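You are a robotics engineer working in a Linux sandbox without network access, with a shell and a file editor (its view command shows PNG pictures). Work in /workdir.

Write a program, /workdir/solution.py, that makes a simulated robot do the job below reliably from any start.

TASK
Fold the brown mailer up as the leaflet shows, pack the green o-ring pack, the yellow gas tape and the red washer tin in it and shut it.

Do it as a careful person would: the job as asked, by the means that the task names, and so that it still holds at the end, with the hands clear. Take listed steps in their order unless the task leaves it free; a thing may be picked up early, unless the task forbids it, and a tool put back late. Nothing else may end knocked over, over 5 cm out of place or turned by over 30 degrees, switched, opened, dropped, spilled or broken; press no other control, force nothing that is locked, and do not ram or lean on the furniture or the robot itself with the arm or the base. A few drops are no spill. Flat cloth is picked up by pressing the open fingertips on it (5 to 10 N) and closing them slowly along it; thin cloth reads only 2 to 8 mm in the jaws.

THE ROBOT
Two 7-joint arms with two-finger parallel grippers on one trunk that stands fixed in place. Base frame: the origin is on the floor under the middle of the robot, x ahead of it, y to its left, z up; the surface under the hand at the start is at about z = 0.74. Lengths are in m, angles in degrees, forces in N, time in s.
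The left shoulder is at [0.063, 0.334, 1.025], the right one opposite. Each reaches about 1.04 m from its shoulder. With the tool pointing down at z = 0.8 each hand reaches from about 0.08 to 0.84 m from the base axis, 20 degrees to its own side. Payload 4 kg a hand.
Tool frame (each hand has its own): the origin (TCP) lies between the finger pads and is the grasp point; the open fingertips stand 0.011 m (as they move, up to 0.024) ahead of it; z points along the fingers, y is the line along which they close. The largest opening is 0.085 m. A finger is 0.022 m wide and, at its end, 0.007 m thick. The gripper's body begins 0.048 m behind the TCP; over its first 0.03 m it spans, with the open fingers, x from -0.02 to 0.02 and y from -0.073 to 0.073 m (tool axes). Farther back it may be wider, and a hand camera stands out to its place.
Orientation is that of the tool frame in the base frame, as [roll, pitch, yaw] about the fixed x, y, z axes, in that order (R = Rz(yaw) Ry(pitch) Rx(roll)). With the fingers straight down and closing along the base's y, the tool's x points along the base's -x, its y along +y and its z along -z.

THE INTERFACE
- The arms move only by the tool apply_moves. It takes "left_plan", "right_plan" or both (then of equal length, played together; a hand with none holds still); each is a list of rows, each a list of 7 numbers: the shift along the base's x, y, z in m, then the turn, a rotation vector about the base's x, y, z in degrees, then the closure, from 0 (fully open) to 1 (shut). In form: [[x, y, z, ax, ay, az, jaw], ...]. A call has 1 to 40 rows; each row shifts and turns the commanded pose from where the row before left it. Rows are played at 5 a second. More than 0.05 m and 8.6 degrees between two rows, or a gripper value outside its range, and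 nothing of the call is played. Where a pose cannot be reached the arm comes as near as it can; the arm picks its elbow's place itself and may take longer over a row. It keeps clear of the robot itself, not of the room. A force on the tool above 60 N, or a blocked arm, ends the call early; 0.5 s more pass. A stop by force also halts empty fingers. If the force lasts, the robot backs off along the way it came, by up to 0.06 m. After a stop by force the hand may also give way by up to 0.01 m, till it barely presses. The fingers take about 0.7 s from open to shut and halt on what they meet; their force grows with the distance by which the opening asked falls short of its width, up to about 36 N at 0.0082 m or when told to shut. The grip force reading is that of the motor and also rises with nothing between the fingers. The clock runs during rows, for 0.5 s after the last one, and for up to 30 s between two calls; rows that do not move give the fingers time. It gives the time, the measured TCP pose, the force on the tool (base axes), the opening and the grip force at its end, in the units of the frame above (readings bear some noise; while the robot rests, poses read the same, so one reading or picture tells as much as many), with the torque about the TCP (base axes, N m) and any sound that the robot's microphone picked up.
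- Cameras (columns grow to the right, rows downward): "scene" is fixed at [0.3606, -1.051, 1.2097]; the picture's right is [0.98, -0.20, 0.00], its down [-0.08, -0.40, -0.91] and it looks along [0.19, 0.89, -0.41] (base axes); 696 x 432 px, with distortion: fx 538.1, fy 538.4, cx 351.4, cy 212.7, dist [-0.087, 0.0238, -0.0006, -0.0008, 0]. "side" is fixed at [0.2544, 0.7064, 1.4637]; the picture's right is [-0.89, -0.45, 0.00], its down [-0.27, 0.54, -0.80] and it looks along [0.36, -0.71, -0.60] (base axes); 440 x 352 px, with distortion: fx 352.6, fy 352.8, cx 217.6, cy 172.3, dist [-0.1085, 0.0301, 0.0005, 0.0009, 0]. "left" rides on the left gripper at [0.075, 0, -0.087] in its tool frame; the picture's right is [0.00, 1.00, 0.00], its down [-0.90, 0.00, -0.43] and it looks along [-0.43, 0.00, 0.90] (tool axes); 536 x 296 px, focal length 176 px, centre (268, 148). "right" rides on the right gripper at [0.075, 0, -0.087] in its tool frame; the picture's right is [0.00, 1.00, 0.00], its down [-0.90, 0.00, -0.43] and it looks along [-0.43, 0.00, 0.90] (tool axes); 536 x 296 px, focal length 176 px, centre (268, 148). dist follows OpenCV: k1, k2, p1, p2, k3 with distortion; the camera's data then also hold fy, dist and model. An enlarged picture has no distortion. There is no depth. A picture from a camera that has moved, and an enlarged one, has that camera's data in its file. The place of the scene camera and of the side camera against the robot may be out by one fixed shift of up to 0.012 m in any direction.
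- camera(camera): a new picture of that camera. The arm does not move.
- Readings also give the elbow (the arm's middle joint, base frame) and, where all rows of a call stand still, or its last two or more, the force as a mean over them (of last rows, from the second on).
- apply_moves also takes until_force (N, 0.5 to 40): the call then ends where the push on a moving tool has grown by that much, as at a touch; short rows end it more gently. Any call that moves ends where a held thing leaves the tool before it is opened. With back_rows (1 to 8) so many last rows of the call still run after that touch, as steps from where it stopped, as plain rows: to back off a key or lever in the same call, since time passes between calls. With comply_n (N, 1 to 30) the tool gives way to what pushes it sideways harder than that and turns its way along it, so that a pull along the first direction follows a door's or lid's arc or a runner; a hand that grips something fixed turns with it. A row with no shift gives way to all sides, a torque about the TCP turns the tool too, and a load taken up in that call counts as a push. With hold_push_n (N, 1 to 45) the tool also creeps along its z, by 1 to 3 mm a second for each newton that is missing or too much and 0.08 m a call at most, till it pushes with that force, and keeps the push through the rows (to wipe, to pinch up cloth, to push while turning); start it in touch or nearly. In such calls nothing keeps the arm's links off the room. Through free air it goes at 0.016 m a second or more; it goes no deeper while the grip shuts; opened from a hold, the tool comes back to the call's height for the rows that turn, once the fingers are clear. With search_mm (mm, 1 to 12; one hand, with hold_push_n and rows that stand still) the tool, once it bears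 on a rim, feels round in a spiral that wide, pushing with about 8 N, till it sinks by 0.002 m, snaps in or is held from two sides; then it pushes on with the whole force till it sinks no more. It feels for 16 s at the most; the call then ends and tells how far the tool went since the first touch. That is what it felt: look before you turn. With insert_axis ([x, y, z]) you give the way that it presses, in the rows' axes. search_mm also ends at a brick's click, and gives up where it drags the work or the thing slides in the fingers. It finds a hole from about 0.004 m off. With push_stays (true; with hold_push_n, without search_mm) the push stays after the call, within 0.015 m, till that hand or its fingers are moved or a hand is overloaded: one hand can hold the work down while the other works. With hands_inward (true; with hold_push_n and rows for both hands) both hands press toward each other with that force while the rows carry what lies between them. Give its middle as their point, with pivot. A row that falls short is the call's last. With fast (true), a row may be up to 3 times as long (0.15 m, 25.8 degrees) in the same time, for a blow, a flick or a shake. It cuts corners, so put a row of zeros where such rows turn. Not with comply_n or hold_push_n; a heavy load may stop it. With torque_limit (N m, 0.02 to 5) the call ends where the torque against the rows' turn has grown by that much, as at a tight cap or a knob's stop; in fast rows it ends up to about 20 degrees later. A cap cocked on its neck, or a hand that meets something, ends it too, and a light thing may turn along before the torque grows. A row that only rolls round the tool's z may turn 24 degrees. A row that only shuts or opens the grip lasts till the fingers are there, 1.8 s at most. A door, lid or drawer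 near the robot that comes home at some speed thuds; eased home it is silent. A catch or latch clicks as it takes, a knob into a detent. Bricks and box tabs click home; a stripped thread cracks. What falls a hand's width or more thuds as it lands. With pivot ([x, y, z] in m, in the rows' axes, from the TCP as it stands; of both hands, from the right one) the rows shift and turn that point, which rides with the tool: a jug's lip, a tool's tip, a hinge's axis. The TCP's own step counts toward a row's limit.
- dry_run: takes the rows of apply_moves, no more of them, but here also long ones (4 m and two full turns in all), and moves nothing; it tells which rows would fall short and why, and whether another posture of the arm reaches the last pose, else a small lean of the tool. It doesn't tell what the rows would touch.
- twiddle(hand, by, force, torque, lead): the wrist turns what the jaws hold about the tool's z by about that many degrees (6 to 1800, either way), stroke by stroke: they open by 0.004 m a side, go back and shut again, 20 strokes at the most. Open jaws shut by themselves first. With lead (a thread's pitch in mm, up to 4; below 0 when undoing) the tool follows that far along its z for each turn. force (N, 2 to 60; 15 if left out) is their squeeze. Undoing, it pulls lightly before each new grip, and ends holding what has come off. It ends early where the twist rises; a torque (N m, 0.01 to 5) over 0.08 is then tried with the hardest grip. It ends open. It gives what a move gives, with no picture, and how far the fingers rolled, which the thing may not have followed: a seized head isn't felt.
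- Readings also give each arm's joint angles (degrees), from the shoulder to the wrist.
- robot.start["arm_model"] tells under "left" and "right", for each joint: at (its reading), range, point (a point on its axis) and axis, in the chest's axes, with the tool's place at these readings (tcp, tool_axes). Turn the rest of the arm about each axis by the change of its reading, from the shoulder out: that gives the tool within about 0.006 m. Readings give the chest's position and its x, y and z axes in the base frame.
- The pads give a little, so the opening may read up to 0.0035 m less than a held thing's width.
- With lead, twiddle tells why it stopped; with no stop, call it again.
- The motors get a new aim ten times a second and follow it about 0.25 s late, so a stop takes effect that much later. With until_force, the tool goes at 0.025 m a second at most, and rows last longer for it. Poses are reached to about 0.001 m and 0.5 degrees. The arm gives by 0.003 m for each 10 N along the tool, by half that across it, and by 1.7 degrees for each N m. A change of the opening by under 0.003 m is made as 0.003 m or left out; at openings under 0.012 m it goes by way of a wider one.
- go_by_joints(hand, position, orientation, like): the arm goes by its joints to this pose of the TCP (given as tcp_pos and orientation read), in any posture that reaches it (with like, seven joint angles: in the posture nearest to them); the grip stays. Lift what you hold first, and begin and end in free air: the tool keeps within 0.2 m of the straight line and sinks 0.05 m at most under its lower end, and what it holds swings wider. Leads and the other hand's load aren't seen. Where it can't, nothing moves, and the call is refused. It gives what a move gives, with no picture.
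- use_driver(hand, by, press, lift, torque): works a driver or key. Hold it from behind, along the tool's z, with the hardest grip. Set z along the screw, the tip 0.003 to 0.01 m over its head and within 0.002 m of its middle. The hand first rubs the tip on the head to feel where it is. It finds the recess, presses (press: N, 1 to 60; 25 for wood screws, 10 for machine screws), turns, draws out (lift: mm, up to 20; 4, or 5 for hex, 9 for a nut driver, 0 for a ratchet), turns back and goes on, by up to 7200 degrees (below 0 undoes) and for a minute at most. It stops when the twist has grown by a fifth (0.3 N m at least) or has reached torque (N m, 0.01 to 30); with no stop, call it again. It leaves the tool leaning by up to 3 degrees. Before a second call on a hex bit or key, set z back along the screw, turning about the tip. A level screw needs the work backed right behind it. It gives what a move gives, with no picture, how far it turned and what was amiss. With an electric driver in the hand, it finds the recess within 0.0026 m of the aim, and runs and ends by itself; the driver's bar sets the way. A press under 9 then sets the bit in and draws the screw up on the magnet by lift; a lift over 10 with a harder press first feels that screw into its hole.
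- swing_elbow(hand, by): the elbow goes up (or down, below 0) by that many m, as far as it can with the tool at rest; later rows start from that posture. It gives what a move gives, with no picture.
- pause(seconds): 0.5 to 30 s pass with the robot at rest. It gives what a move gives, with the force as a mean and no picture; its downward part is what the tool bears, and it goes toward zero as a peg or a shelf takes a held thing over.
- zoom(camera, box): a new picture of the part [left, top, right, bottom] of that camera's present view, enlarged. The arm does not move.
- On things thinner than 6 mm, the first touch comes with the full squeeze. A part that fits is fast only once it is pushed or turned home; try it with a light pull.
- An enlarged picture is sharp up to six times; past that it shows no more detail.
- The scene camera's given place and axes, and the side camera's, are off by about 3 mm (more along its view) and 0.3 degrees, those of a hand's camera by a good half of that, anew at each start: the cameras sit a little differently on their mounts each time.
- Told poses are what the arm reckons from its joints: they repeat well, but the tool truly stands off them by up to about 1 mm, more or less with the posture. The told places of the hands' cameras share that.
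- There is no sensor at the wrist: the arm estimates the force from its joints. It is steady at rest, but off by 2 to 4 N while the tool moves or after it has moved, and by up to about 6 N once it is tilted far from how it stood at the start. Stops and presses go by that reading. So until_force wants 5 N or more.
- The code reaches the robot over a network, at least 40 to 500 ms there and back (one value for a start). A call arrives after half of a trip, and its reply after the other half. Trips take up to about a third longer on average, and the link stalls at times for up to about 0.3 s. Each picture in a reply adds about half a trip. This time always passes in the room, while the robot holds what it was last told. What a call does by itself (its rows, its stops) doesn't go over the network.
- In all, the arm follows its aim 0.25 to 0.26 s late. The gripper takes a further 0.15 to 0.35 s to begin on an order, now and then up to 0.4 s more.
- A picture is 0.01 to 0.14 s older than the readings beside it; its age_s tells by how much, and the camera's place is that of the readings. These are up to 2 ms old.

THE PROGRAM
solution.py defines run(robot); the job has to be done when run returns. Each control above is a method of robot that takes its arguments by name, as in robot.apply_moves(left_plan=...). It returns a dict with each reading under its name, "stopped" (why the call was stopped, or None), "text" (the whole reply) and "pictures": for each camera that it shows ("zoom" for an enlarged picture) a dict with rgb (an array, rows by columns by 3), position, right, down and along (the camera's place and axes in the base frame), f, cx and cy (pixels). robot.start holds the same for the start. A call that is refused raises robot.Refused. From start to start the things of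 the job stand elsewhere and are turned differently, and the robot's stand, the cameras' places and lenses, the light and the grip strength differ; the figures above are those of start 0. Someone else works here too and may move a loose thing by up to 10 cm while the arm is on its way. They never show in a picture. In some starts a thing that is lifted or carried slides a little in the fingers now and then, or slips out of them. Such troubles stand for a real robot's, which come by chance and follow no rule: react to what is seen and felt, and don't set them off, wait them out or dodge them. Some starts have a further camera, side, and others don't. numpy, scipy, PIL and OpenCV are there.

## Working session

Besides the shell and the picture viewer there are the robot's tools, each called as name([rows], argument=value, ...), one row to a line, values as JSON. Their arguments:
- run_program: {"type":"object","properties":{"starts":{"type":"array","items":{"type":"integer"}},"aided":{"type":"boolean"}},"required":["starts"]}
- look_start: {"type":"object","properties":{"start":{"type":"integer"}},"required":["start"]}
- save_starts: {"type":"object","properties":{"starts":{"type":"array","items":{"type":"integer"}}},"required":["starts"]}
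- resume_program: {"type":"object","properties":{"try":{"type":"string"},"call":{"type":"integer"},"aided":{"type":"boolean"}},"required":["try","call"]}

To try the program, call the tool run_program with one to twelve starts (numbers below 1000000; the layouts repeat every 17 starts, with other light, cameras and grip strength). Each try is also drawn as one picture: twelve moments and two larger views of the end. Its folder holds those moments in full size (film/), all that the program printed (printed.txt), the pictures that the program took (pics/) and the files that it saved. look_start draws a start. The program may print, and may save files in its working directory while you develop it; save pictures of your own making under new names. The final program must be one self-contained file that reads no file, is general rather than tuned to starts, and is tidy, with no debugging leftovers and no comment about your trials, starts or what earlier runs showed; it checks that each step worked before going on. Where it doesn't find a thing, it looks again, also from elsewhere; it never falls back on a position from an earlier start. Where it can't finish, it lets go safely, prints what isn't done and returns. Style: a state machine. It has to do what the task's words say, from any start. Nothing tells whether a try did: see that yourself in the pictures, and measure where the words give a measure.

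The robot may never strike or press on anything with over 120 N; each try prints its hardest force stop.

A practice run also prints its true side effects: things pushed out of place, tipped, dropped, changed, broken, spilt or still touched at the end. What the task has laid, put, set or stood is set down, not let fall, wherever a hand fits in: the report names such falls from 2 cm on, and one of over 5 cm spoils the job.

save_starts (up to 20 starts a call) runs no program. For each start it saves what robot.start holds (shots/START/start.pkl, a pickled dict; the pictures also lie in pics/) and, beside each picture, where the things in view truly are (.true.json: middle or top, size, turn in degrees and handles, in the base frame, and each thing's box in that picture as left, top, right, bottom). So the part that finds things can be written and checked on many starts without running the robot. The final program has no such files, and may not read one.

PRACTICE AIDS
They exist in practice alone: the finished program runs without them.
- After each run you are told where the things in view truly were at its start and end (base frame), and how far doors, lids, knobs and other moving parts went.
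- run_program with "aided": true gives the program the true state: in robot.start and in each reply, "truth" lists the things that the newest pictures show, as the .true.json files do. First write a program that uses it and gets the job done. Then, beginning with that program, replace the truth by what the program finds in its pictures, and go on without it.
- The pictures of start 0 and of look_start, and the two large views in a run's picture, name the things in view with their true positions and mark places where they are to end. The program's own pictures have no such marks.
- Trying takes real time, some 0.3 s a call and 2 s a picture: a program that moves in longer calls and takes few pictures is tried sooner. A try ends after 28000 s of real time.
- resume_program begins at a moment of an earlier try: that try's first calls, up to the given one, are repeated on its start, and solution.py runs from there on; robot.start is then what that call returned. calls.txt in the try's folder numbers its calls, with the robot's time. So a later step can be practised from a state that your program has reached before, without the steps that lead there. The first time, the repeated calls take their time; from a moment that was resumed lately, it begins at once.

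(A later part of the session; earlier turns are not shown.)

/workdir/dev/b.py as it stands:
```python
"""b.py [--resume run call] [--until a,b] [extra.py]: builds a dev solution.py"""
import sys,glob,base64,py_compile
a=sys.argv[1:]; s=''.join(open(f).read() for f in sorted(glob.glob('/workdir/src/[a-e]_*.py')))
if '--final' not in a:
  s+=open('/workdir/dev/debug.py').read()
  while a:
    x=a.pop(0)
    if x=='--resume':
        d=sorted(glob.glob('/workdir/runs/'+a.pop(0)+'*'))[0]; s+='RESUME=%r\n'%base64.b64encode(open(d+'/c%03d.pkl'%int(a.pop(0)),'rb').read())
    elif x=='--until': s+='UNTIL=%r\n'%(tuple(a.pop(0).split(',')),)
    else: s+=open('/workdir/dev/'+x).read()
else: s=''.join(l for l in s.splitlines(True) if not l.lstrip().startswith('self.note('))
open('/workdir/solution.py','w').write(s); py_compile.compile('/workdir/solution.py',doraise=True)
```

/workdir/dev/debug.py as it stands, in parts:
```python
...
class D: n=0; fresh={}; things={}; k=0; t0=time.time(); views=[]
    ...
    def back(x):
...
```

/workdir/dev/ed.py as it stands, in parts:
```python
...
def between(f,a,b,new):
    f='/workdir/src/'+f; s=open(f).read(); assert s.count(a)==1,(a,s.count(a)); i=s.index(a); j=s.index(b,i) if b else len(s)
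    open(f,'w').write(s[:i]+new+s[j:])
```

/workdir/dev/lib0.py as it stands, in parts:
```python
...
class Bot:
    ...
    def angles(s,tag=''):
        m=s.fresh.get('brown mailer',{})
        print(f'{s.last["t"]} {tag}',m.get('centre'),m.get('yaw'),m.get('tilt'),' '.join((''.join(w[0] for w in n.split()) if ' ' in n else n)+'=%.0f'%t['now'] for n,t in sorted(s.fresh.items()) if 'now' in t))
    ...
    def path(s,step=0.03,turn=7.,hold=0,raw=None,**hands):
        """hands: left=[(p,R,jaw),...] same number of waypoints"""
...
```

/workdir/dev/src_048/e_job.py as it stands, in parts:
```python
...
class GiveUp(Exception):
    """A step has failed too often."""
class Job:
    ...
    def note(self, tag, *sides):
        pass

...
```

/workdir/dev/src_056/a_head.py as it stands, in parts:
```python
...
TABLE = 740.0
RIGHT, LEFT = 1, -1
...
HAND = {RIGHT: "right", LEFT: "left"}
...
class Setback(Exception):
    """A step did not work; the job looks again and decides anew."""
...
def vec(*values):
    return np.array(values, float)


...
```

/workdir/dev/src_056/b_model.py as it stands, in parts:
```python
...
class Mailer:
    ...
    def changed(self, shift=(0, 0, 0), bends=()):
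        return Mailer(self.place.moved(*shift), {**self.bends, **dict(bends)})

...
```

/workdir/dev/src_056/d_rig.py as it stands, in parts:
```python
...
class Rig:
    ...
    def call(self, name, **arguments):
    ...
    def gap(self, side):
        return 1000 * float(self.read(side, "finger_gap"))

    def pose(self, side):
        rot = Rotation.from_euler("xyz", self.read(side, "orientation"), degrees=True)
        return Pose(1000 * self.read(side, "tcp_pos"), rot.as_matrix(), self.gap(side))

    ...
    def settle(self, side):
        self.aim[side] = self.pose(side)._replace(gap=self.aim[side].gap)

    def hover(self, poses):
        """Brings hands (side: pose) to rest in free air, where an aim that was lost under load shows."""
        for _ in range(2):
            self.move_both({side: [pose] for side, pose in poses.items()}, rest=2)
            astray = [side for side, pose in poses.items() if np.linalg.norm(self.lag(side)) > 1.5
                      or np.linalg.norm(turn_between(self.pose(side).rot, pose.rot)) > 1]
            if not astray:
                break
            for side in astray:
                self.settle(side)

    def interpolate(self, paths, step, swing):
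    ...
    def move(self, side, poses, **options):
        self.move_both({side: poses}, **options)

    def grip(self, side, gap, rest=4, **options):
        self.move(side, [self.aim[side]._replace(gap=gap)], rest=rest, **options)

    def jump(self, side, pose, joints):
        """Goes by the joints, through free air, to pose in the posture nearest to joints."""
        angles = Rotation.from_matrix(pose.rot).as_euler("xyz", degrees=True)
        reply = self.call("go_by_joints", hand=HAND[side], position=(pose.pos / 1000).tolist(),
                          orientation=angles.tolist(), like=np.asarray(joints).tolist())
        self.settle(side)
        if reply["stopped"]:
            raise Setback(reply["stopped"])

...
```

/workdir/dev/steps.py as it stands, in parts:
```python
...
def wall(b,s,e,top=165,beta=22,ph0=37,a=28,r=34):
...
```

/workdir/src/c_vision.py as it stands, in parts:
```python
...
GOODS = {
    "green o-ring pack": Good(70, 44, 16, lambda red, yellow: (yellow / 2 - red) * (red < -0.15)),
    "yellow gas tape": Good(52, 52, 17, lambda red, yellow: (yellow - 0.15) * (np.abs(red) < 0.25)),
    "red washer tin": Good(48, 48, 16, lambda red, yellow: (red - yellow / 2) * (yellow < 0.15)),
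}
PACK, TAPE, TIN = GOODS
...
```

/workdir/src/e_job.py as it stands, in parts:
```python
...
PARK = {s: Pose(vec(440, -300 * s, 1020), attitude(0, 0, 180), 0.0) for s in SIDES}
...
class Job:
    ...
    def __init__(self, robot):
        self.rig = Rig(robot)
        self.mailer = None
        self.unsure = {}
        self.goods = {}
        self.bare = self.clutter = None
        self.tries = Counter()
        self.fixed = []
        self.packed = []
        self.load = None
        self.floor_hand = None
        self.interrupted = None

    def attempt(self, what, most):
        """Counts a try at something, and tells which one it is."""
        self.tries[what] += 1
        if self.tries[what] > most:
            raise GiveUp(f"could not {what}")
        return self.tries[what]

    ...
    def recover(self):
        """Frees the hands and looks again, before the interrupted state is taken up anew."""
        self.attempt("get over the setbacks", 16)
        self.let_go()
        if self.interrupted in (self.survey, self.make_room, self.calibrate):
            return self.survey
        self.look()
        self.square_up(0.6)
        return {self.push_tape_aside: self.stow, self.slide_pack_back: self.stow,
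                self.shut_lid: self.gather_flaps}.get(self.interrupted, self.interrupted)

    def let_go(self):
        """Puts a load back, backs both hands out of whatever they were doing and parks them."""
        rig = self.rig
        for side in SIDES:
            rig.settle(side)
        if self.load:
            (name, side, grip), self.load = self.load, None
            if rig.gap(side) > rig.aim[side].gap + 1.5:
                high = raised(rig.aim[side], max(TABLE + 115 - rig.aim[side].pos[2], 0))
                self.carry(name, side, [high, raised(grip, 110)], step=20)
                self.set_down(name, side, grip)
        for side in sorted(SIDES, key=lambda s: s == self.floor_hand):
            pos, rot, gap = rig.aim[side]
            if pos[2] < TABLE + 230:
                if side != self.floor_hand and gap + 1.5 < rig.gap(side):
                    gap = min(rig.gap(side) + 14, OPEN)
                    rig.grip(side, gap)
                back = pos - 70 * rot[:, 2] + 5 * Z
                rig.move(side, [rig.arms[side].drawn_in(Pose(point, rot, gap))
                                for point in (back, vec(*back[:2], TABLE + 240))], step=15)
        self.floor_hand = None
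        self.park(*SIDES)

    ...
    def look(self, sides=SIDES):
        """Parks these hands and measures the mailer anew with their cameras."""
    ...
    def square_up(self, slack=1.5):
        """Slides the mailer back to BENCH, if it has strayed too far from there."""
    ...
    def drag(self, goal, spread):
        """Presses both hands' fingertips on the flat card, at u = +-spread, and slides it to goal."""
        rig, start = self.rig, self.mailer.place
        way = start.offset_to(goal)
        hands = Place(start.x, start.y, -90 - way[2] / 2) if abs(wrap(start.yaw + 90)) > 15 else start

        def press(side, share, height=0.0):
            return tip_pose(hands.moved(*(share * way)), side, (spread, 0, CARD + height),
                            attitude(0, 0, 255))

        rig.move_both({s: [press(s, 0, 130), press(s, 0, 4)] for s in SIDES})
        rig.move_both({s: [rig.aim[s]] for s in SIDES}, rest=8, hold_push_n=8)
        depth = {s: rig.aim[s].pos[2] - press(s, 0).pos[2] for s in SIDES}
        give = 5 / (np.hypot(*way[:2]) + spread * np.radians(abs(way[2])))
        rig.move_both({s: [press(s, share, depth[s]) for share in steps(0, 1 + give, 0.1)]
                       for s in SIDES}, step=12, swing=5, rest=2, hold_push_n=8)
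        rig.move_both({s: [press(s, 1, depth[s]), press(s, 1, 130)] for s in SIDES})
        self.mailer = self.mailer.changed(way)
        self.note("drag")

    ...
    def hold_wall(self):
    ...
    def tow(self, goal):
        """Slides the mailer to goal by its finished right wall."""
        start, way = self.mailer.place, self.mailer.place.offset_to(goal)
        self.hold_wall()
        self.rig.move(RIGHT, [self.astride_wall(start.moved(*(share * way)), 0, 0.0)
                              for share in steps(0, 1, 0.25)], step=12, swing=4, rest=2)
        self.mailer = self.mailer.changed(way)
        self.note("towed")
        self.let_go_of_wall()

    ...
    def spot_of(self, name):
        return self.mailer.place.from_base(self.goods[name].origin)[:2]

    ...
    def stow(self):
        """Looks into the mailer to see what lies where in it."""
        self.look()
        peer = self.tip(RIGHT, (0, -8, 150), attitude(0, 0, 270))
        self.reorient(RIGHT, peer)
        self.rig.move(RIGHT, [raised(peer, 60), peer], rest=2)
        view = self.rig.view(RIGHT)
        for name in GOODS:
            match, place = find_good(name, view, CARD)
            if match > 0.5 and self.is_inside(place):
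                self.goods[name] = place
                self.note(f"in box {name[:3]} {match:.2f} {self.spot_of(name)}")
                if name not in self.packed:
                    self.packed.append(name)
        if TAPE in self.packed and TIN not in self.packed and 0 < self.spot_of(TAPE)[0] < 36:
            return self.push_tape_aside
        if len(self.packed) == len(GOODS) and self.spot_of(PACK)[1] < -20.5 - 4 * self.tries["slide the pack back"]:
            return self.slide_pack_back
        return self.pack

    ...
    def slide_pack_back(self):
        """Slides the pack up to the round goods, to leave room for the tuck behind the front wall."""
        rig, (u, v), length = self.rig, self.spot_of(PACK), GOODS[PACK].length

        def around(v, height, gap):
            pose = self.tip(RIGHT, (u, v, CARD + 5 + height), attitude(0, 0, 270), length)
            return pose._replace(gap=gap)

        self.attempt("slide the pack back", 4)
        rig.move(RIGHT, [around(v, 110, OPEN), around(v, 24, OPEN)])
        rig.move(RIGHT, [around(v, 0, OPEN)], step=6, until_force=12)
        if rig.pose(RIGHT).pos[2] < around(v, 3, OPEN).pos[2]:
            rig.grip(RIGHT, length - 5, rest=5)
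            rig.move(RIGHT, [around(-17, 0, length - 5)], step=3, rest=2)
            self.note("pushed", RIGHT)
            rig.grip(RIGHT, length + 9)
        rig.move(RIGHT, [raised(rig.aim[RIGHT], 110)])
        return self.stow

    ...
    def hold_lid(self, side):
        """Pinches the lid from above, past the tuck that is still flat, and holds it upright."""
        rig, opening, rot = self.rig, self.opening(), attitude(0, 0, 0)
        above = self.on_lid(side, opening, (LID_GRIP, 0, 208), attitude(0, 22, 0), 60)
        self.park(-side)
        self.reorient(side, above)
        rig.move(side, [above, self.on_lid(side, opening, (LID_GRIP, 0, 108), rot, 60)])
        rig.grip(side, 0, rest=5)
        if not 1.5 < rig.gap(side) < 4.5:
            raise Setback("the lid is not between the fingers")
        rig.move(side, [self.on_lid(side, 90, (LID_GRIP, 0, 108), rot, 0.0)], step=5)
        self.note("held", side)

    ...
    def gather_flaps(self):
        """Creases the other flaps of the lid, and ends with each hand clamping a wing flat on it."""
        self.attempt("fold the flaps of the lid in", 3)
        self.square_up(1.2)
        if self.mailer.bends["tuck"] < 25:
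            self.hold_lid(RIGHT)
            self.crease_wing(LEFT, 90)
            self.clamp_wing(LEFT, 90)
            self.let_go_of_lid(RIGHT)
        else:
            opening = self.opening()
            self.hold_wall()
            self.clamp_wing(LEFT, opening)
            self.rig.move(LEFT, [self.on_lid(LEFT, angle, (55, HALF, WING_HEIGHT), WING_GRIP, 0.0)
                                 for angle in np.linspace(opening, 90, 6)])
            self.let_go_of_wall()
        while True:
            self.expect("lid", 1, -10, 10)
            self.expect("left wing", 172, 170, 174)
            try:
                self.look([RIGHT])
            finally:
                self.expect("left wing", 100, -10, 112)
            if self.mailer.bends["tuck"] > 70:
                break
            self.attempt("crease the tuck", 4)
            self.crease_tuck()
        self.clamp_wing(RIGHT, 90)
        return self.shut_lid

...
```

```bash
cd /workdir; grep -E "gre|stow|in box" runs/057_start4/log.txt | sed -E 's/ [RL] lag=\[[^]]*\]//g' | cut -c1-190 | tail -22; echo; sed -n '/#440/,/#500/p' runs/057_start10/log.txt | cut -c1-190; sed -n '/#9[0-9] /,/#112/p' runs/057_start2/log.txt | cut -c1-200
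```

```text
#365 set down F=[-2 -1 0] g=77.1 err=[ 0. -2.4 -0.1] true:gre[ 2. -26. 11.] yel[443. 39. 8.] red[-341. 127. 8.]
#366 pack -> stow t=993 at=[ 8. -2. 1.] err=[ 0.1 -2.2 -0.2]
#376 in box gre 0.92 [ -2.4 -20.6] err=[ 0.4 -2.5 -0.3] true:gre[ 2. -26. 11.] yel[443. 38. 8.] red[-341. 127. 8.]
#376 stow -> pack t=1010 at=[ 8. -2. 1.] err=[ 0.4 -2.5 -0.3]
#396 in hand 0.35 [23.6 25.3 0. ] F=[ 0 -2 0] g=50.9 err=[ 0.4 -2.5 -0.3] true:gre[ 2. -26. 11.] yel[ 23. 27. 102.] red[-341. 127. 8.]
#399 set down F=[ 0 -1 0] g=58.9 err=[ 0.4 -2.7 -0.2] true:gre[ 2. -26. 11.] yel[23. 27. 11.] red[-341. 127. 8.]
#400 pack -> stow t=1068 at=[ 8. -2. 1.] err=[ 0.4 -2.5 -0.3]
#410 in box gre 0.93 [ -1.3 -20.2] err=[ 0.6 -2.5 -0.2] true:gre[ 2. -26. 11.] yel[23. 27. 11.] red[-341. 127. 8.]
#410 in box yel 0.86 [18.9 29.6] err=[ 0.6 -2.5 -0.2] true:gre[ 2. -26. 11.] yel[23. 27. 11.] red[-341. 127. 8.]
#410 stow -> push_tape_aside t=1098 at=[ 8. -2. 1.] err=[ 0.6 -2.5 -0.2]
#413 push_tape_aside -> stow t=1108 at=[ 8. -2. 1.] err=[ 0.5 -2.6 -0.3]
#421 in box gre 0.92 [ -2.3 -20.9] err=[ 0.8 -2.6 0.2] true:gre[ 2. -26. 11.] yel[48. 28. 11.] red[-341. 127. 8.]
#421 in box yel 0.84 [43.5 28.7] err=[ 0.8 -2.6 0.2] true:gre[ 2. -26. 11.] yel[48. 28. 11.] red[-341. 127. 8.]
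#421 stow -> pack t=1121 at=[ 8. -2. 1.] err=[ 0.8 -2.6 0.2]
#441 in hand 0.78 [-21.7 31.5 0. ] F=[-1 -2 -2] g=47.7 err=[ 0.7 -2.9 0.1] true:gre[ 2. -26. 11.] yel[48. 27. 11.] red[-19. 33. 100.]
#444 set down F=[-1 -1 0] g=55.7 err=[ 0.8 -2.8 0.2] true:gre[ 2. -26. 11.] yel[48. 28. 11.] red[-19. 32. 11.]
#445 pack -> stow t=1180 at=[ 8. -2. 1.] err=[ 0.7 -2.9 0.1]
#456 in box gre 0.93 [ -1.1 -19.8] err=[-0. -2.6 -0.1] true:gre[ 2. -26. 11.] yel[48. 28. 11.] red[-19. 32. 11.]
#456 in box yel 0.84 [43.4 30. ] err=[-0. -2.6 -0.1] true:gre[ 2. -26. 11.] yel[48. 28. 11.] red[-19. 32. 11.]
#456 in box red 0.88 [-22.8 34.6] err=[-0. -2.6 -0.1] true:gre[ 2. -26. 11.] yel[48. 28. 11.] red[-19. 32. 11.]
#456 stow -> pack t=1210 at=[ 8. -2. 1.] err=[-0. -2.6 -0.1] pv=-26
#526 shut_lid -> END t=1452 at=[26. 3. 2.] err=[ 1. -3. 0.2] pv=-31 true:gre[ 2. -31. 11.] yel[49. 24. 11.] red[-21. 28. 11.]

#440 in box gre 0.95 [ 3.7 -18.2] pv=-20 true:gre[ 2. -20. 11.] yel[45. 31. 11.] red[-22. 30. 11.]
#440 in box yel 0.91 [47.4 34.9] pv=-20 true:gre[ 2. -20. 11.] yel[45. 31. 11.] red[-22. 30. 11.]
#440 in box red 0.92 [-21.1 32.8] pv=-20 true:gre[ 2. -20. 11.] yel[45. 31. 11.] red[-22. 30. 11.]
#440 stow -> pack t=1318 at=[17. -7. 1.] err=[0.7 0.1 0.4] pv=-20
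#440 pack -> crease_right_wing t=1318 at=[17. -7. 1.] err=[0.7 0.1 0.4] pv=-20
#447 held L lag=[-0.1 -0.1 -1.4] F=[ 0 0 -1] g=4.4 tuck=4 pv=-20
#450 swept R lag=[-0.2 -0.8 0.5] F=[ 4 3 -2] g=0.0 err=[-2.1 0.6 -0.1] tuck=2 rw=129 z=2 pv=-21
#461 look 0.89 at=[19. -8. 1.] err=[-0.1 0. -0. ] rw=68/68 pv=-21
#461 crease_right_wing -> crease_right_wing t=1393 at=[19. -8. 1.] err=[-0.1 0. -0. ] pv=-21
#461 crease_right_wing -> gather_flaps t=1393 at=[19. -8. 1.] err=[-0.1 0. -0. ] pv=-21
Setback in gather_flaps: the lid is not between the fingers
#465 gather_flaps -> recover t=1418 at=[19. -8. 1.] err=[-0.3 -0. 0. ] tuck=5 pv=-21
#472 look 0.62 at=[ -7. -27. -7.] err=[-5.3 5.9 8.5] pv=-19
#478 towed err=[ 7.9 -0.7 -0. ] z=2 pv=-29
#485 look 0.81 at=[1. 1. 1.] err=[-0.2 0.4 0.3] rw=71/68 pv=-29
#485 recover -> gather_flaps t=1472 at=[1. 1. 1.] err=[-0.2 0.4 0.3] pv=-29
#490 held R lag=[ 0.2 -0.2 -1.3] F=[ 0 -1 -3] g=2.9 lid=-1 pv=-29
#493 swept L lag=[-0.1 -0.2 0.1] F=[-2 1 1] g=0.0 err=[-3. 1.5 0. ] lw=128 z=2 pv=-30
#495 swept L lag=[-0.4 -0.1 -0.2] F=[-3 0 1] g=23.2 err=[-3.1 1.8 0.3] lw=149 z=2 pv=-29
#496 clamped L lag=[ 0.7 -0.6 0.3] F=[ 1 -1 0] g=7.6 err=[-2.3 -0.7 0.6] lw=172 z=2 pv=-29
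#502 look 0.87 at=[5. 3. 2.] err=[0.6 1. 0.4] lid=-3/-2 lw=174/172 pv=-29
#505 tuck flat R lag=[-1.4 -1.4 5.2] F=[ 2 -6 8] g=0.0 lid=0 tuck=145 z=2 pv=-29
#510 look 0.89 at=[5. 2. 3.] err=[0.7 0.8 0.6] lid=-2/-1 tuck=80/78 lw=175/172 z=2 pv=-29
#513 swept R lag=[0.1 0.1 0.3] F=[ 5 2 -1] g=23.9 rw=151 z=2 pv=-29
#514 clamped R lag=[-0.1 -0. 0.6] F=[ 2 4 -2] g=8.0 rw=172 z=2 pv=-30
#514 gather_flaps -> shut_lid t=1609 at=[5. 2. 3.] err=[-1.3 2. -1.2] z=2 pv=-30
#515 lowered R lag=[-0.9 -0.2 2.7] F=[2 5 2] g=8.0 L lag=[ 1.6 -0.7 1.9] F=[3 2 4] g=7.6 err=[-2.3 1.1 -0.1] lid=51 pv=-29
#516 released R lag=[ 0.9 -0. 1. ] F=[ 1 4 -2] g=31.2 err=[-2.2 0.8 -0.4] pv=-29
#519 tucked R lag=[-0.9 -1. 0.4] F=[ 1 -5 1] g=55.3 err=[-5.2 -1. -1.2] tuck=115 rw=101 pv=-30
#520 released L lag=[ 0.3 -0.3 0.5] F=[1 2 0] g=28.3 err=[-8.4 -2.1 -0.4] lw=103 pv=-30
#521 22 R lag=[0.3 0.4 1.5] F=[1 1 4] g=53.2 err=[-11.2 -1.4 0.2] lid=67 tuck=109 pv=-32
#522 eased R lag=[-0. 0.1 1.7] F=[1 1 3] g=85.1 err=[-8.1 -1.3 -0.5] tuck=105 pv=-31
#524 pressed R lag=[-0.5 4.4 9.8] F=[ 3 0 13] g=86.8 err=[-5.7 -1.1 -0.4] lid=83 tuck=96 pv=-31
#533 look 0.94 at=[9. 4. 4.] err=[0.3 0.9 0.4] lid=76/? rw=90/101! lw=90/103! pv=-30
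Traceback (most recent call last): File "solution.py", line 1909, in run state=job.step(state) if hasattr(job,'step') else state() ~~~~~~~~^^^^^^^ File "solution.py", line 896, in step retur
#93 look 0.65 at=[ 6. 3. -2.] err=[-1. 0.5 0.1] rfe=36/37 rbe=37/38
#93 lift_ears -> lift_ears t=231 at=[ 6. 3. -2.] err=[-1. 0.5 0.1]
#93 lift_ears -> raise_walls t=231 at=[ 6. 3. -2.] err=[-1. 0.5 0.1]
#98 pinched R lag=[-0.2 0.4 -0.1] F=[-1 -1 3] g=2.9
#103 over 165 R lag=[-1. 2.5 4.3] F=[0 2 6] g=3.2 err=[ 7.2 1.6 -2.6] bw=156 rbe=-61 lbe=-57 z=2
Setback in raise_walls: go_by_joints was refused: it found no way there; nothing moved
#107 raise_walls -> recover t=284 at=[ 6. 3. -2.] err=[-1.8 0.7 2.5] rbe=-11
#111 look 0.75 at=[ 7. 3. -4.] err=[-1.4 1.3 0. ] bw=90/? rbe=-13/-11 lbe=-29/?
#115 drag lbe=-27
#123 look 0.76 at=[ 8. -1. 1.] err=[-1.6 0.6 -0. ]
#123 recover -> raise_walls t=323 at=[ 8. -1. 1.] err=[-1.6 0.6 -0. ]
#128 pinched R lag=[-0.4 0. -0.1] F=[-1 1 3] g=2.9 fw=-0 bw=89 rfe=35
#133 over 165 R lag=[-0.6 1.1 4. ] F=[ 0 -2 7] g=3.2 err=[-8.1 1.4 1.8] fw=157 bw=82 rfe=-63 lfe=-60 z=2
#141 look 0.80 at=[ 9. -1. 3.] err=[-0.6 -0.1 0.1] fw=90/? bw=82/? rfe=-11/-12 lfe=-28/-28
#141 raise_walls -> raise_walls t=384 at=[ 9. -1. 3.] err=[-0.6 -0.1 0.1]
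#141 raise_walls -> fold_ears t=384 at=[ 9. -1. 3.] err=[-0.6 -0.1 0.1]
#144 look 0.84 at=[ 8. -5. 3.] err=[-0.6 -3.8 0. ]
#146 hold L lag=[0. 0. 0.] F=[-5 -7 26] g=85.6 err=[-0.7 -3.7 0.2]
#150 behind R lag=[-0.4 0.3 0.1] F=[-1 0 2] g=0.0 err=[-1.1 -3.3 0.3]
#151 swept R lag=[-0.4 -0.4 1. ] F=[0 2 1] g=0.0 err=[-1.1 -3.3 0.3] fw=81 rfe=167
#153 behind R lag=[-0.2 -0.6 1.1] F=[1 0 2] g=0.0 err=[-1.3 -3.3 0.3] rfe=87
#154 swept R lag=[-0.4 -0.1 0.9] F=[ 1 -2 2] g=0.0 err=[-1.3 -3.3 0.3] bw=78 rbe=163
#165 look 0.81 at=[ 9. -1. 3.] err=[-0.8 0.3 0.2] fw=81/? bw=79/? rfe=85/87 rbe=77/85!
#165 fold_ears -> fold_ears t=468 at=[ 9. -1. 3.] err=[-0.8 0.3 0.2]
#168 look 0.80 at=[ 9. -2. 3.] err=[-0.6 -0.3 0.1] rfe=83/87! rbe=78/85! lbe=-30/-27
#170 hold R lag=[0. 0. 0.] F=[ 4 -6 25] g=85.6
#174 behind L lag=[-2.5 -0.8 -0. ] F=[-8 -6 3] g=0.0 fw=89 lfe=-32
#175 swept L lag=[-0.2 0.1 -0.8] F=[-3 0 0] g=0.0 err=[-2. -0.1 -0.1] fw=82 lfe=172
#177 behind L lag=[-4.8 2.8 2.3] F=[-8 0 3] g=0.0 err=[-2. -0.1 -0.1] bw=85 lfe=90
#178 swept L lag=[-0.9 0.2 0.1] F=[-3 -4 2] g=0.0 bw=79 lbe=165
#189 look 0.82 at=[10. -2. 3.] err=[-1.2 -0.2 0.2] fw=81/? bw=78/? lfe=94/90 lbe=92/89
#189 fold_ears -> fold_ears t=555 at=[10. -2. 3.] err=[-1.2 -0.2 0.2]
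#189 fold_ears -> straighten_walls t=555 at=[10. -2. 3.] err=[-1.2 -0.2 0.2]
#192 look 0.84 at=[10. -3. 3.] err=[-1.1 -1. 0.1]
#194 hold L lag=[0. 0. 0.] F=[-4 -6 20] g=85.6
#198 nudged R lag=[-0.8 -0.8 0.4] F=[ 0 -6 1] g=0.0 err=[-2.9 -0.2 -0.5] fw=92
#205 nudged R lag=[1.9 3.1 1.2] F=[-1 4 0] g=0.0 bw=92
#216 look 0.83 at=[10. -7. 2.] err=[-1. -2.8 -0.1] fw=91/? bw=90/?
#216 straighten_walls -> straighten_walls t=638 at=[10. -7. 2.] err=[-1. -2.8 -0.1]
#216 straighten_walls -> roll_sides t=638 at=[10. -7. 2.] err=[-1. -2.8 -0.1]
#220 look 0.87 at=[10. -8. 2.] err=[-1.5 -3.8 -0. ]
#222 hold L lag=[0. 0. 0.] F=[-6 -9 30] g=0.0 err=[-1.6 -3.8 0.1] fw=86
#227 preload 1.2 R lag=[ 1.6 0.7 -0.2] F=[ 5 -1 3] g=85.3 err=[-1.5 -3.4 0.1]
#228 lifted R lag=[ 0.2 -0.6 -0.1] F=[2 0 1] g=85.3 ro=28 rt=46 ri=14
#234 look 0.87 at=[10. -8. 2.] err=[-1.2 -3.6 0.3] ro=8/? ri=22/? lfe=84/90!
#238 raised R lag=[1.2 0.9 0.2] F=[ 4 -1 4] g=85.3 bw=88 rfe=90 ro=90 rt=44 ri=9
#240 over R lag=[0.1 1.7 0.1] F=[3 0 2] g=0.0 err=[-2.2 0.1 0.3] rbe=90 rt=64 ri=12
#242 level R lag=[0.5 1.4 0.3] F=[0 1 4] g=47.3 err=[-2.4 0.3 0.3] ro=88 rt=97 ri=26
#243 down R lag=[0.3 0.6 0.1] F=[0 0 4] g=38.0 err=[-2.4 0.3 0.3] ri=49
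#244 low R lag=[-1.4 1.4 2.1] F=[-7 0 2] g=18.0 err=[-3.6 1.5 0. ] rt=76 ri=96
#245 palm 4 R lag=[-1.6 2.5 10.3] F=[-3 -1 18] g=18.0 err=[-3.6 1.5 0. ]
#246 shut R lag=[2.5 2.6 9.6] F=[-2 -2 21] g=9.3 err=[-3.6 1.5 0. ] ri=107
#247 apply_moves ['heard: click, click']
#248 palm 1 R lag=[ 2.6 2.3 10.1] F=[-1 3 26] g=15.1 err=[-3.6 1.7 0.1] rt=91 ri=90
#260 look 0.80 at=[12. -9. 2.] err=[-0.9 -2.6 0.1] ro=89/90
#260 roll_sides -> roll_sides t=786 at=[12. -9. 2.] err=[-0.9 -2.6 0.1]
#264 look 0.80 at=[12. -9. 2.] err=[-0.4 -2.8 0.1]
#266 hold R lag=[0. 0. 0.] F=[ 4 -8 32] g=0.0 err=[-0.5 -3.3 -0.2]
#270 preload 0.8 L lag=[-8.2 1. -0.7] F=[-13 -3 0] g=85.6 err=[-0.9 -3.3 0.1]
#271 lifted L lag=[ 0.4 -0.1 -0.1] F=[-3 -1 0] g=85.3
#276 look 0.75 at=[ 13. -11. 2.] err=[ 0.1 -5. -0.2] lo=1/? li=3/?
#280 preload 0.7 L lag=[-5. 0.5 -0.5] F=[-10 0 1] g=85.3 lt=4
#281 lifted L lag=[-0.7 -0.5 -0. ] F=[-5 -1 -1] g=85.3 lt=21 li=11
#287 look 0.76 at=[ 14. -10. 2.] err=[-0.5 -4.6 -0.2] lo=15/? li=4/?
#291 raised L lag=[-1.2 1. 0.8] F=[-7 -3 2] g=85.3 lt=41
#293 over L lag=[-0.4 0.8 0.5] F=[-3 1 1] g=0.0 lo=90 lt=64
#295 level L lag=[0.6 1.5 0.6] F=[0 1 1] g=46.7 lo=88 lt=97 li=24
#296 down L lag=[-0.1 1.3 0.2] F=[ 1 -1 3] g=39.1 li=47
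#297 low L lag=[2.2 1.5 2.5] F=[1 2 2] g=18.8 lt=77 li=93
#298 palm 4 L lag=[ 2.4 2. 11.8] F=[-2 -3 22] g=19.1
#299 shut L lag=[-2. 2.1 9.5] F=[-5 -3 18] g=9.3 lt=73 li=107
#301 apply_moves ['heard: click, click']
#301 palm 1 L lag=[-0.3 2. 10.2] F=[-3 -2 18] g=15.1 lt=89 li=92
#302 palm -1 L lag=[-0.1 2. 12. ] F=[-4 -4 23] g=15.1 lt=90 li=90
#314 look 0.90 at=[13. -8. 2.] err=[-0.8 -2.7 0. ] lo=89/90
#314 roll_sides -> roll_sides t=959 at=[13. -8. 2.] err=[-0.8 -2.7 0. ]
#314 roll_sides -> pack t=959 at=[13. -8. 2.] err=[-0.8 -2.7 0. ]
#327 green o-ring pack 0.93 err=[-0.7 -2.7 -0.1]
#329 green o-ring pack 0.92 err=[-0.7 -2.7 -0.1]
#332 gripped R lag=[ 0.2 -0.4 0.3] F=[0 0 2] g=69.3 err=[-0.7 -2.7 -0.1]
#333 carried R lag=[ 0.4 -0.7 -0. ] F=[0 0 2] g=69.3 err=[-0.7 -2.7 -0.1]
#334 carried R lag=[ 0.2 -1.1 -0.6] F=[ 2 -1 1] g=69.3 err=[-0.7 -2.7 -0.1]
#335 carried R lag=[ 0.6 -0.5 0.2] F=[ 0 -1 1] g=69.3 err=[-0.8 -2.7 -0. ]
#336 in hand 0.90 [ 3.2 -23.3 0. ] R lag=[ 0.6 -0.5 0.2] F=[ 0 -1 1] g=69.3 err=[-0.8 -2.7 -0. ] true:gre[ 3. -26. 101.] yel[338. 102. 8.] red[-321. 202. 8.]
#337 carried R lag=[ 0.5 -0.4 0.2] F=[-1 0 3] g=69.3 err=[-0.8 -2.7 -0. ]
#338 carried R lag=[-0.1 -1. 2.4] F=[ 0 -1 6] g=69.3 err=[-0.8 -2.7 -0. ]
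#339 set down R lag=[ 0. -0.9 2.3] F=[-1 -1 3] g=77.7 err=[-0.8 -2.7 -0. ] true:gre[ 3. -26. 11.] yel[338. 102. 8.] red[-321. 202. 8.]
#340 pack -> stow t=1011 at=[13. -8. 2.] err=[-0.7 -2.7 -0.1]
#347 look 0.89 at=[13. -8. 2.] err=[-1.1 -2.8 0.4]
#350 in box gre 0.94 [ 2.2 -24. ] err=[-1. -2.8 0.3] true:gre[ 3. -26. 11.] yel[339. 102. 8.] red[-320. 202. 8.]
#350 stow -> pack t=1030 at=[13. -8. 2.] err=[-1. -2.8 0.3]
#361 yellow gas tape 0.88 err=[-1. -2.8 0.3]
#363 yellow gas tape 0.87 err=[-1. -2.8 0.3]
#366 gripped R lag=[-0.1 -0. -0.5] F=[-1 0 4] g=50.5 err=[-1. -2.8 0.3]
#367 carried R lag=[-0.6 0.5 -0.1] F=[0 0 0] g=50.5 err=[-1. -2.8 0.3]
#368 carried R lag=[-0.4 0.1 -0.2] F=[1 0 2] g=50.5 err=[-1. -2.8 0.3]
#369 carried R lag=[-0.3 -0.4 -0.3] F=[ 0 -1 2] g=50.5 err=[-1. -2.8 0.3]
#370 in hand 0.82 [21.6 29.7 0. ] R lag=[-0.3 -0.4 -0.3] F=[ 0 -1 2] g=50.5 err=[-1. -2.8 0.3] true:gre[ 3. -26. 11.] yel[ 22. 30. 102.] red[-320. 202. 8.]
#371 carried R lag=[ 0.2 0.1 -0.4] F=[ 0 -1 2] g=50.5 err=[-1. -2.8 0.3]
#372 carried R lag=[-0.2 0.1 1.8] F=[0 0 7] g=50.5 err=[-1.1 -2.8 0.4]
#373 set down R lag=[-0.3 -0.2 -0.4] F=[1 0 2] g=59.7 err=[-1.1 -2.8 0.4] true:gre[ 3. -26. 11.] yel[22. 31. 11.] red[-321. 202. 8.]
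#374 pack -> stow t=1092 at=[13. -8. 2.] err=[-1. -2.8 0.3]
#382 look 0.90 at=[13. -8. 2.] err=[-0.9 -2.6 0.3]
#385 in box gre 0.94 [ 2.8 -24.9] err=[-0.8 -2.6 0.2] true:gre[ 3. -26. 11.] yel[22. 31. 11.] red[-320. 202. 8.]
#385 in box yel 0.92 [22.3 34.1] err=[-0.8 -2.6 0.2] true:gre[ 3. -26. 11.] yel[22. 31. 11.] red[-320. 202. 8.]
#385 stow -> push_tape_aside t=1125 at=[13. -8. 2.] err=[-0.8 -2.6 0.2]
#388 push_tape_aside -> stow t=1136 at=[13. -8. 2.] err=[-0.9 -2.6 0.2]
#393 look 0.91 at=[13. -7. 2.] err=[-0.7 -2.5 0.1]
#396 in box gre 0.93 [ 3.5 -25.3] err=[-0.7 -2.5 0. ] true:gre[ 3. -26. 11.] yel[49. 31. 11.] red[-320. 202. 8.]
#396 in box yel 0.90 [49.8 33.8] err=[-0.7 -2.5 0. ] true:gre[ 3. -26. 11.] yel[49. 31. 11.] red[-320. 202. 8.]
#396 stow -> pack t=1151 at=[13. -7. 2.] err=[-0.7 -2.5 0. ]
#406 red washer tin 0.91 err=[-0.8 -2.5 0. ]
#408 red washer tin 0.88 err=[-0.8 -2.5 0. ]
#411 gripped L lag=[ 0.3 0.5 -0.2] F=[-2 -1 0] g=47.6 err=[-0.8 -2.5 0. ]
#412 carried L lag=[ 0.3 0.4 -0.8] F=[-2 0 -2] g=47.6 err=[-0.8 -2.5 0. ]
#413 carried L lag=[ 0.5 0.6 -0.4] F=[-4 0 -1] g=47.6 err=[-0.8 -2.5 0. ]
#414 carried L lag=[-0.1 0.5 -0.3] F=[-2 0 -1] g=47.6 err=[-0.8 -2.5 0. ]
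#415 in hand 0.77 [-22. 31.3 0. ] L lag=[-0.1 0.5 -0.3] F=[-2 0 -1] g=47.6 err=[-0.8 -2.5 0. ] true:gre[ 3. -26. 11.] yel[49. 31. 11.] red[-20. 28. 101.]
#416 carried L lag=[ 0.2 1.2 -0.3] F=[-3 -1 0] g=47.6 err=[-0.8 -2.5 0. ]
#417 carried L lag=[0.2 1. 1.8] F=[-3 -1 5] g=47.6 err=[-0.7 -2.5 0.1]
#418 set down L lag=[0.3 0.9 1.9] F=[-2 -1 0] g=55.1 err=[-0.7 -2.5 0.1] true:gre[ 3. -26. 11.] yel[49. 31. 11.] red[-19. 29. 11.]
#419 pack -> stow t=1197 at=[13. -7. 2.] err=[-0.8 -2.5 0. ]
#426 look 0.90 at=[13. -8. 2.] err=[-1. -2.7 0.2]
#429 in box gre 0.94 [ 2.7 -25. ] err=[-1. -2.7 0.1] true:gre[ 3. -26. 11.] yel[49. 31. 11.] red[-19. 29. 11.]
#429 in box yel 0.90 [48.9 33.1] err=[-1. -2.7 0.1] true:gre[ 3. -26. 11.] yel[49. 31. 11.] red[-19. 29. 11.]
#429 in box red 0.94 [-19.9 30. ] err=[-1. -2.7 0.1] true:gre[ 3. -26. 11.] yel[49. 31. 11.] red[-19. 29. 11.]
#429 stow -> slide_pack_back t=1215 at=[13. -8. 2.] err=[-1. -2.7 0.1] pv=-26
#433 pushed R lag=[ 0.6 -0.4 1.5] F=[ 0 -1 1] g=69.3 err=[-1. -2.3 0.2] pv=-18 true:gre[ 6. -18. 11.] yel[49. 32. 11.] red[-20. 29. 11.]
#435 slide_pack_back -> stow t=1228 at=[13. -8. 2.] err=[-1. -2.2 0.2] pv=-18
#440 look 0.90 at=[13. -8. 2.] err=[-0.8 -2.7 0.2] pv=-18
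#443 in box gre 0.95 [ 6.3 -16.9] err=[-0.8 -2.5 0.2] pv=-18 true:gre[ 6. -18. 11.] yel[48. 32. 11.] red[-20. 29. 11.]
#443 in box yel 0.90 [48.9 32.8] err=[-0.8 -2.5 0.2] pv=-18 true:gre[ 6. -18. 11.] yel[48. 32. 11.] red[-20. 29. 11.]
#443 in box red 0.89 [-19.4 30.3] err=[-0.8 -2.5 0.2] pv=-18 true:gre[ 6. -18. 11.] yel[48. 32. 11.] red[-20. 29. 11.]
#443 stow -> pack t=1241 at=[13. -8. 2.] err=[-0.8 -2.5 0.2] pv=-18
#443 pack -> crease_right_wing t=1241 at=[13. -8. 2.] err=[-0.8 -2.5 0.2] pv=-18
#450 held L lag=[ 0.1 -0.1 -1.1] F=[ 0 1 -2] g=3.2 err=[-1.7 -2. -0.1] pv=-19
#453 swept R lag=[ 0.3 -1.1 0.7] F=[ 1 -3 2] g=0.0 err=[-2.9 -2.3 -0.2] rw=125 z=2 pv=-18
#464 look 0.89 at=[15. -9. 2.] err=[-0.9 -2.8 0.1] rw=69/65! pv=-19
#464 crease_right_wing -> crease_right_wing t=1314 at=[15. -9. 2.] err=[-0.9 -2.8 0.1] pv=-19
#464 crease_right_wing -> gather_flaps t=1314 at=[15. -9. 2.] err=[-0.9 -2.8 0.1] pv=-19
#469 held R lag=[-0.8 -0.6 -1.2] F=[ 0 -1 -2] g=4.3 err=[-1.4 -2.8 0.1] tuck=4 pv=-19
#472 swept L lag=[-0.2 -0.7 0.4] F=[-3 -5 2] g=0.0 err=[-0.2 -2.1 -0.1] lw=132 z=2 pv=-18
#474 swept L lag=[ 0.3 -1.3 0.2] F=[-3 -4 0] g=23.2 err=[-1.1 -2.8 0.1] lw=151 pv=-19
#475 clamped L lag=[ 0.1 -0.9 0.2] F=[-1 -6 0] g=8.1 err=[-1.3 -2.9 0.3] lw=172 pv=-18
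#481 look 0.94 at=[16. -7. 3.] err=[-1.3 -1.8 0. ] lid=3/-0 rw=68/65 lw=169/172 pv=-19
#484 tuck flat R lag=[-0.6 -1.6 5. ] F=[ 2 -4 7] g=0.0 err=[-1.6 -2.3 0.1] tuck=143 pv=-19
#489 look 0.95 at=[16. -7. 3.] err=[-1.3 -1.9 0.2] lid=-2/-0 tuck=76/77 lw=172/172 pv=-19
#492 swept R lag=[ 1. -0.1 0. ] F=[ 2 -2 3] g=23.5 err=[-1.7 -2.3 -0.2] rw=146 pv=-19
#493 clamped R lag=[ 0.7 -0.1 0.2] F=[-1 -1 2] g=7.2 rw=172 pv=-19
#493 gather_flaps -> shut_lid t=1446 at=[16. -7. 3.] err=[-1.7 -1.3 -0.2] pv=-19
#494 lowered R lag=[ 0.3 -0.2 3.4] F=[1 0 8] g=7.2 L lag=[ 0.2 -0.7 3. ] F=[-2 -3 4] g=7.5 err=[-2.4 -2.1 0. ] lid=51 pv=-19
#495 released R lag=[ 1.1 -0.3 1. ] F=[-3 -1 1] g=28.7 err=[-2.4 -1.4 0. ] pv=-20
#498 tucked R lag=[ 0.1 -1. 0.7] F=[ 0 -5 2] g=55.1 err=[-5.2 -2.2 -0.3] tuck=115 rw=101 pv=-20
#499 released L lag=[-0.4 -0.5 0.9] F=[-2 -4 0] g=31.3 err=[-9.5 -3.9 -0.3] lid=53 tuck=113 lw=103 pv=-21
#500 apply_moves ['stopped in row 4 (right hand): the held thing left the tool; the commanded pose is now the measured one']
#501 22 R lag=[ 0.5 -0.1 0.7] F=[1 1 3] g=51.9 err=[-14.4 -3.1 0. ] lid=70 tuck=104 pv=-24
#502 eased R lag=[ 0.4 -0.3 1.3] F=[0 1 5] g=85.3 err=[-11.4 -2.6 0.2] lid=68 pv=-24
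#504 pressed R lag=[0.3 1.9 4.1] F=[ 2 1 10] g=86.1 err=[-8.7 -2.6 0.2] lid=91 tuck=88 pv=-24
#513 look 0.94 at=[23. -7. 3.] err=[-1.2 -2.5 0.1] lid=87/? rw=90/101! lw=90/103! pv=-24
#513 shut_lid -> END t=1498 at=[23. -7. 3.] err=[-1.2 -2.5 0.1] pv=-24 true:gre[ 6. -24. 11.] yel[50. 27. 11.] red[-21. 25. 11.]
```

```bash
cd /workdir; python3 - <<'E'
import sys; sys.path.insert(0,'dev'); from ed import *
sub('e_job.py','''        if not 1.5 < rig.gap(side) < 4.5:
            raise Setback("the lid is not''','''        if not 1.5 < rig.gap(side) < 8:
            raise Setback("the lid is not''')
sub('e_job.py','if pos[2] < TABLE + 230:','if pos[2] < PARK[side].pos[2] - 10:')
sub('e_job.py','vec(*back[:2], TABLE + 240))], step=15)','vec(*back[:2], PARK[side].pos[2]))], step=15)')
sub('e_job.py','''                back = pos - 70 * rot[:, 2] + 5 * Z
''','''                back = pos - 70 * rot[:, 2] + 5 * Z
                back[2] = min(back[2], PARK[side].pos[2])
''')
sub('e_job.py','''        self.packed = []
''','''        self.packed = []
        self.snug = False
''')
sub('e_job.py','''        self.mailer = self.mailer.changed(way)
        self.note("towed")''','''        self.mailer, self.snug = self.mailer.changed(way), False
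        self.note("towed")''')
sub('e_job.py','''        if len(self.packed) == len(GOODS) and self.spot_of(PACK)[1] < -20.5 - 4 * self.tries["slide the pack back"]:
''','''        if len(self.packed) == len(GOODS) and (not self.snug or self.spot_of(PACK)[1] < -25):
''')
sub('e_job.py','''        self.attempt("slide the pack back", 4)
''','''        self.attempt("slide the pack back", 6)
''')
sub('e_job.py','''            rig.move(RIGHT, [around(-17, 0, length - 5)], step=3, rest=2)
            self.note("pushed", RIGHT)
            rig.grip(RIGHT, length + 9)
''','''            rig.move(RIGHT, [around(-15, 0, length - 5)], step=3, rest=2)
            self.note("pushed", RIGHT)
            rig.grip(RIGHT, length + 9)
            self.snug = True
''')
sub('e_job.py','''        self.attempt("fold the flaps of the lid in", 3)
        self.square_up(1.2)
        if self.mailer.bends["tuck"] < 25:
            self.hold_lid(RIGHT)
''','''        self.attempt("fold the flaps of the lid in", 6)
        self.square_up(1.2)
        if self.mailer.bends["tuck"] < 25:
            if not self.snug:
                return self.stow
            self.hold_lid(RIGHT)
''')
sub('e_job.py','''        else:
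            opening = self.opening()
            self.hold_wall()
''','''        elif self.opening() < 75:
            raise GiveUp("the lid hangs too low to take its wings again")
        else:
            opening = self.opening()
            self.hold_wall()
''')
sub('e_job.py','''        self.look()
        self.square_up(0.6)
''','''        self.look()
        self.square_up(1 if self.packed else 0.6)
''')
between('d_rig.py','''        reply = self.call("go_by_joints"''','''        self.settle(side)
        if reply["stopped"]''','''        for tries_left in (2, 1, 0):
            try:
                reply = self.call("go_by_joints", hand=HAND[side], position=(pose.pos / 1000).tolist(),
                                  orientation=angles.tolist(), like=np.asarray(joints).tolist())
                break
            except Setback:
                if not tries_left:
                    raise
''')
E
grep -n "go_by_joints" runs/057_start2/calls.txt | sed -n 1,40p | awk -F: '$1>98 && $1<112' | cut -c1-330; sed -n 104,109p runs/057_start2/calls.txt | cut -c1-200; grep -l "was refused" runs/*/log.txt
```

```text
108:108 295.5 s go_by_joints
104 277.4 s apply_moves
105 280.0 s apply_moves
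106 282.2 s apply_moves
107 284.0 s apply_moves
108 295.5 s go_by_joints
109 296.9 s apply_moves
runs/051_start9/log.txt
runs/057_start2/log.txt
```

```bash
cd /workdir; python3 - <<'E'
import sys; sys.path.insert(0,'dev'); from ed import *
sub('e_job.py','        self.snug = False\n','        self.slides = 0\n')
sub('e_job.py','self.mailer, self.snug = self.mailer.changed(way), False','self.mailer, self.slides = self.mailer.changed(way), 0')
sub('e_job.py','''        if len(self.packed) == len(GOODS) and (not self.snug or self.spot_of(PACK)[1] < -25):
''','''        if len(self.packed) == len(GOODS) and self.slides < (3 if self.spot_of(PACK)[1] < -22 else 1):
''')
sub('e_job.py','''        self.attempt("slide the pack back", 6)
''','''        self.slides += 1
''')
sub('e_job.py','''            self.snug = True
''','')
sub('e_job.py','if not self.snug:','if not self.slides:')
sub('e_job.py','''        """Slides the mailer to goal by its finished right wall."""''','''        """Slides the mailer to goal by its finished right wall; what lies in it may shift."""''')
E
python3 dev/b.py
```

```text
(no output)
```

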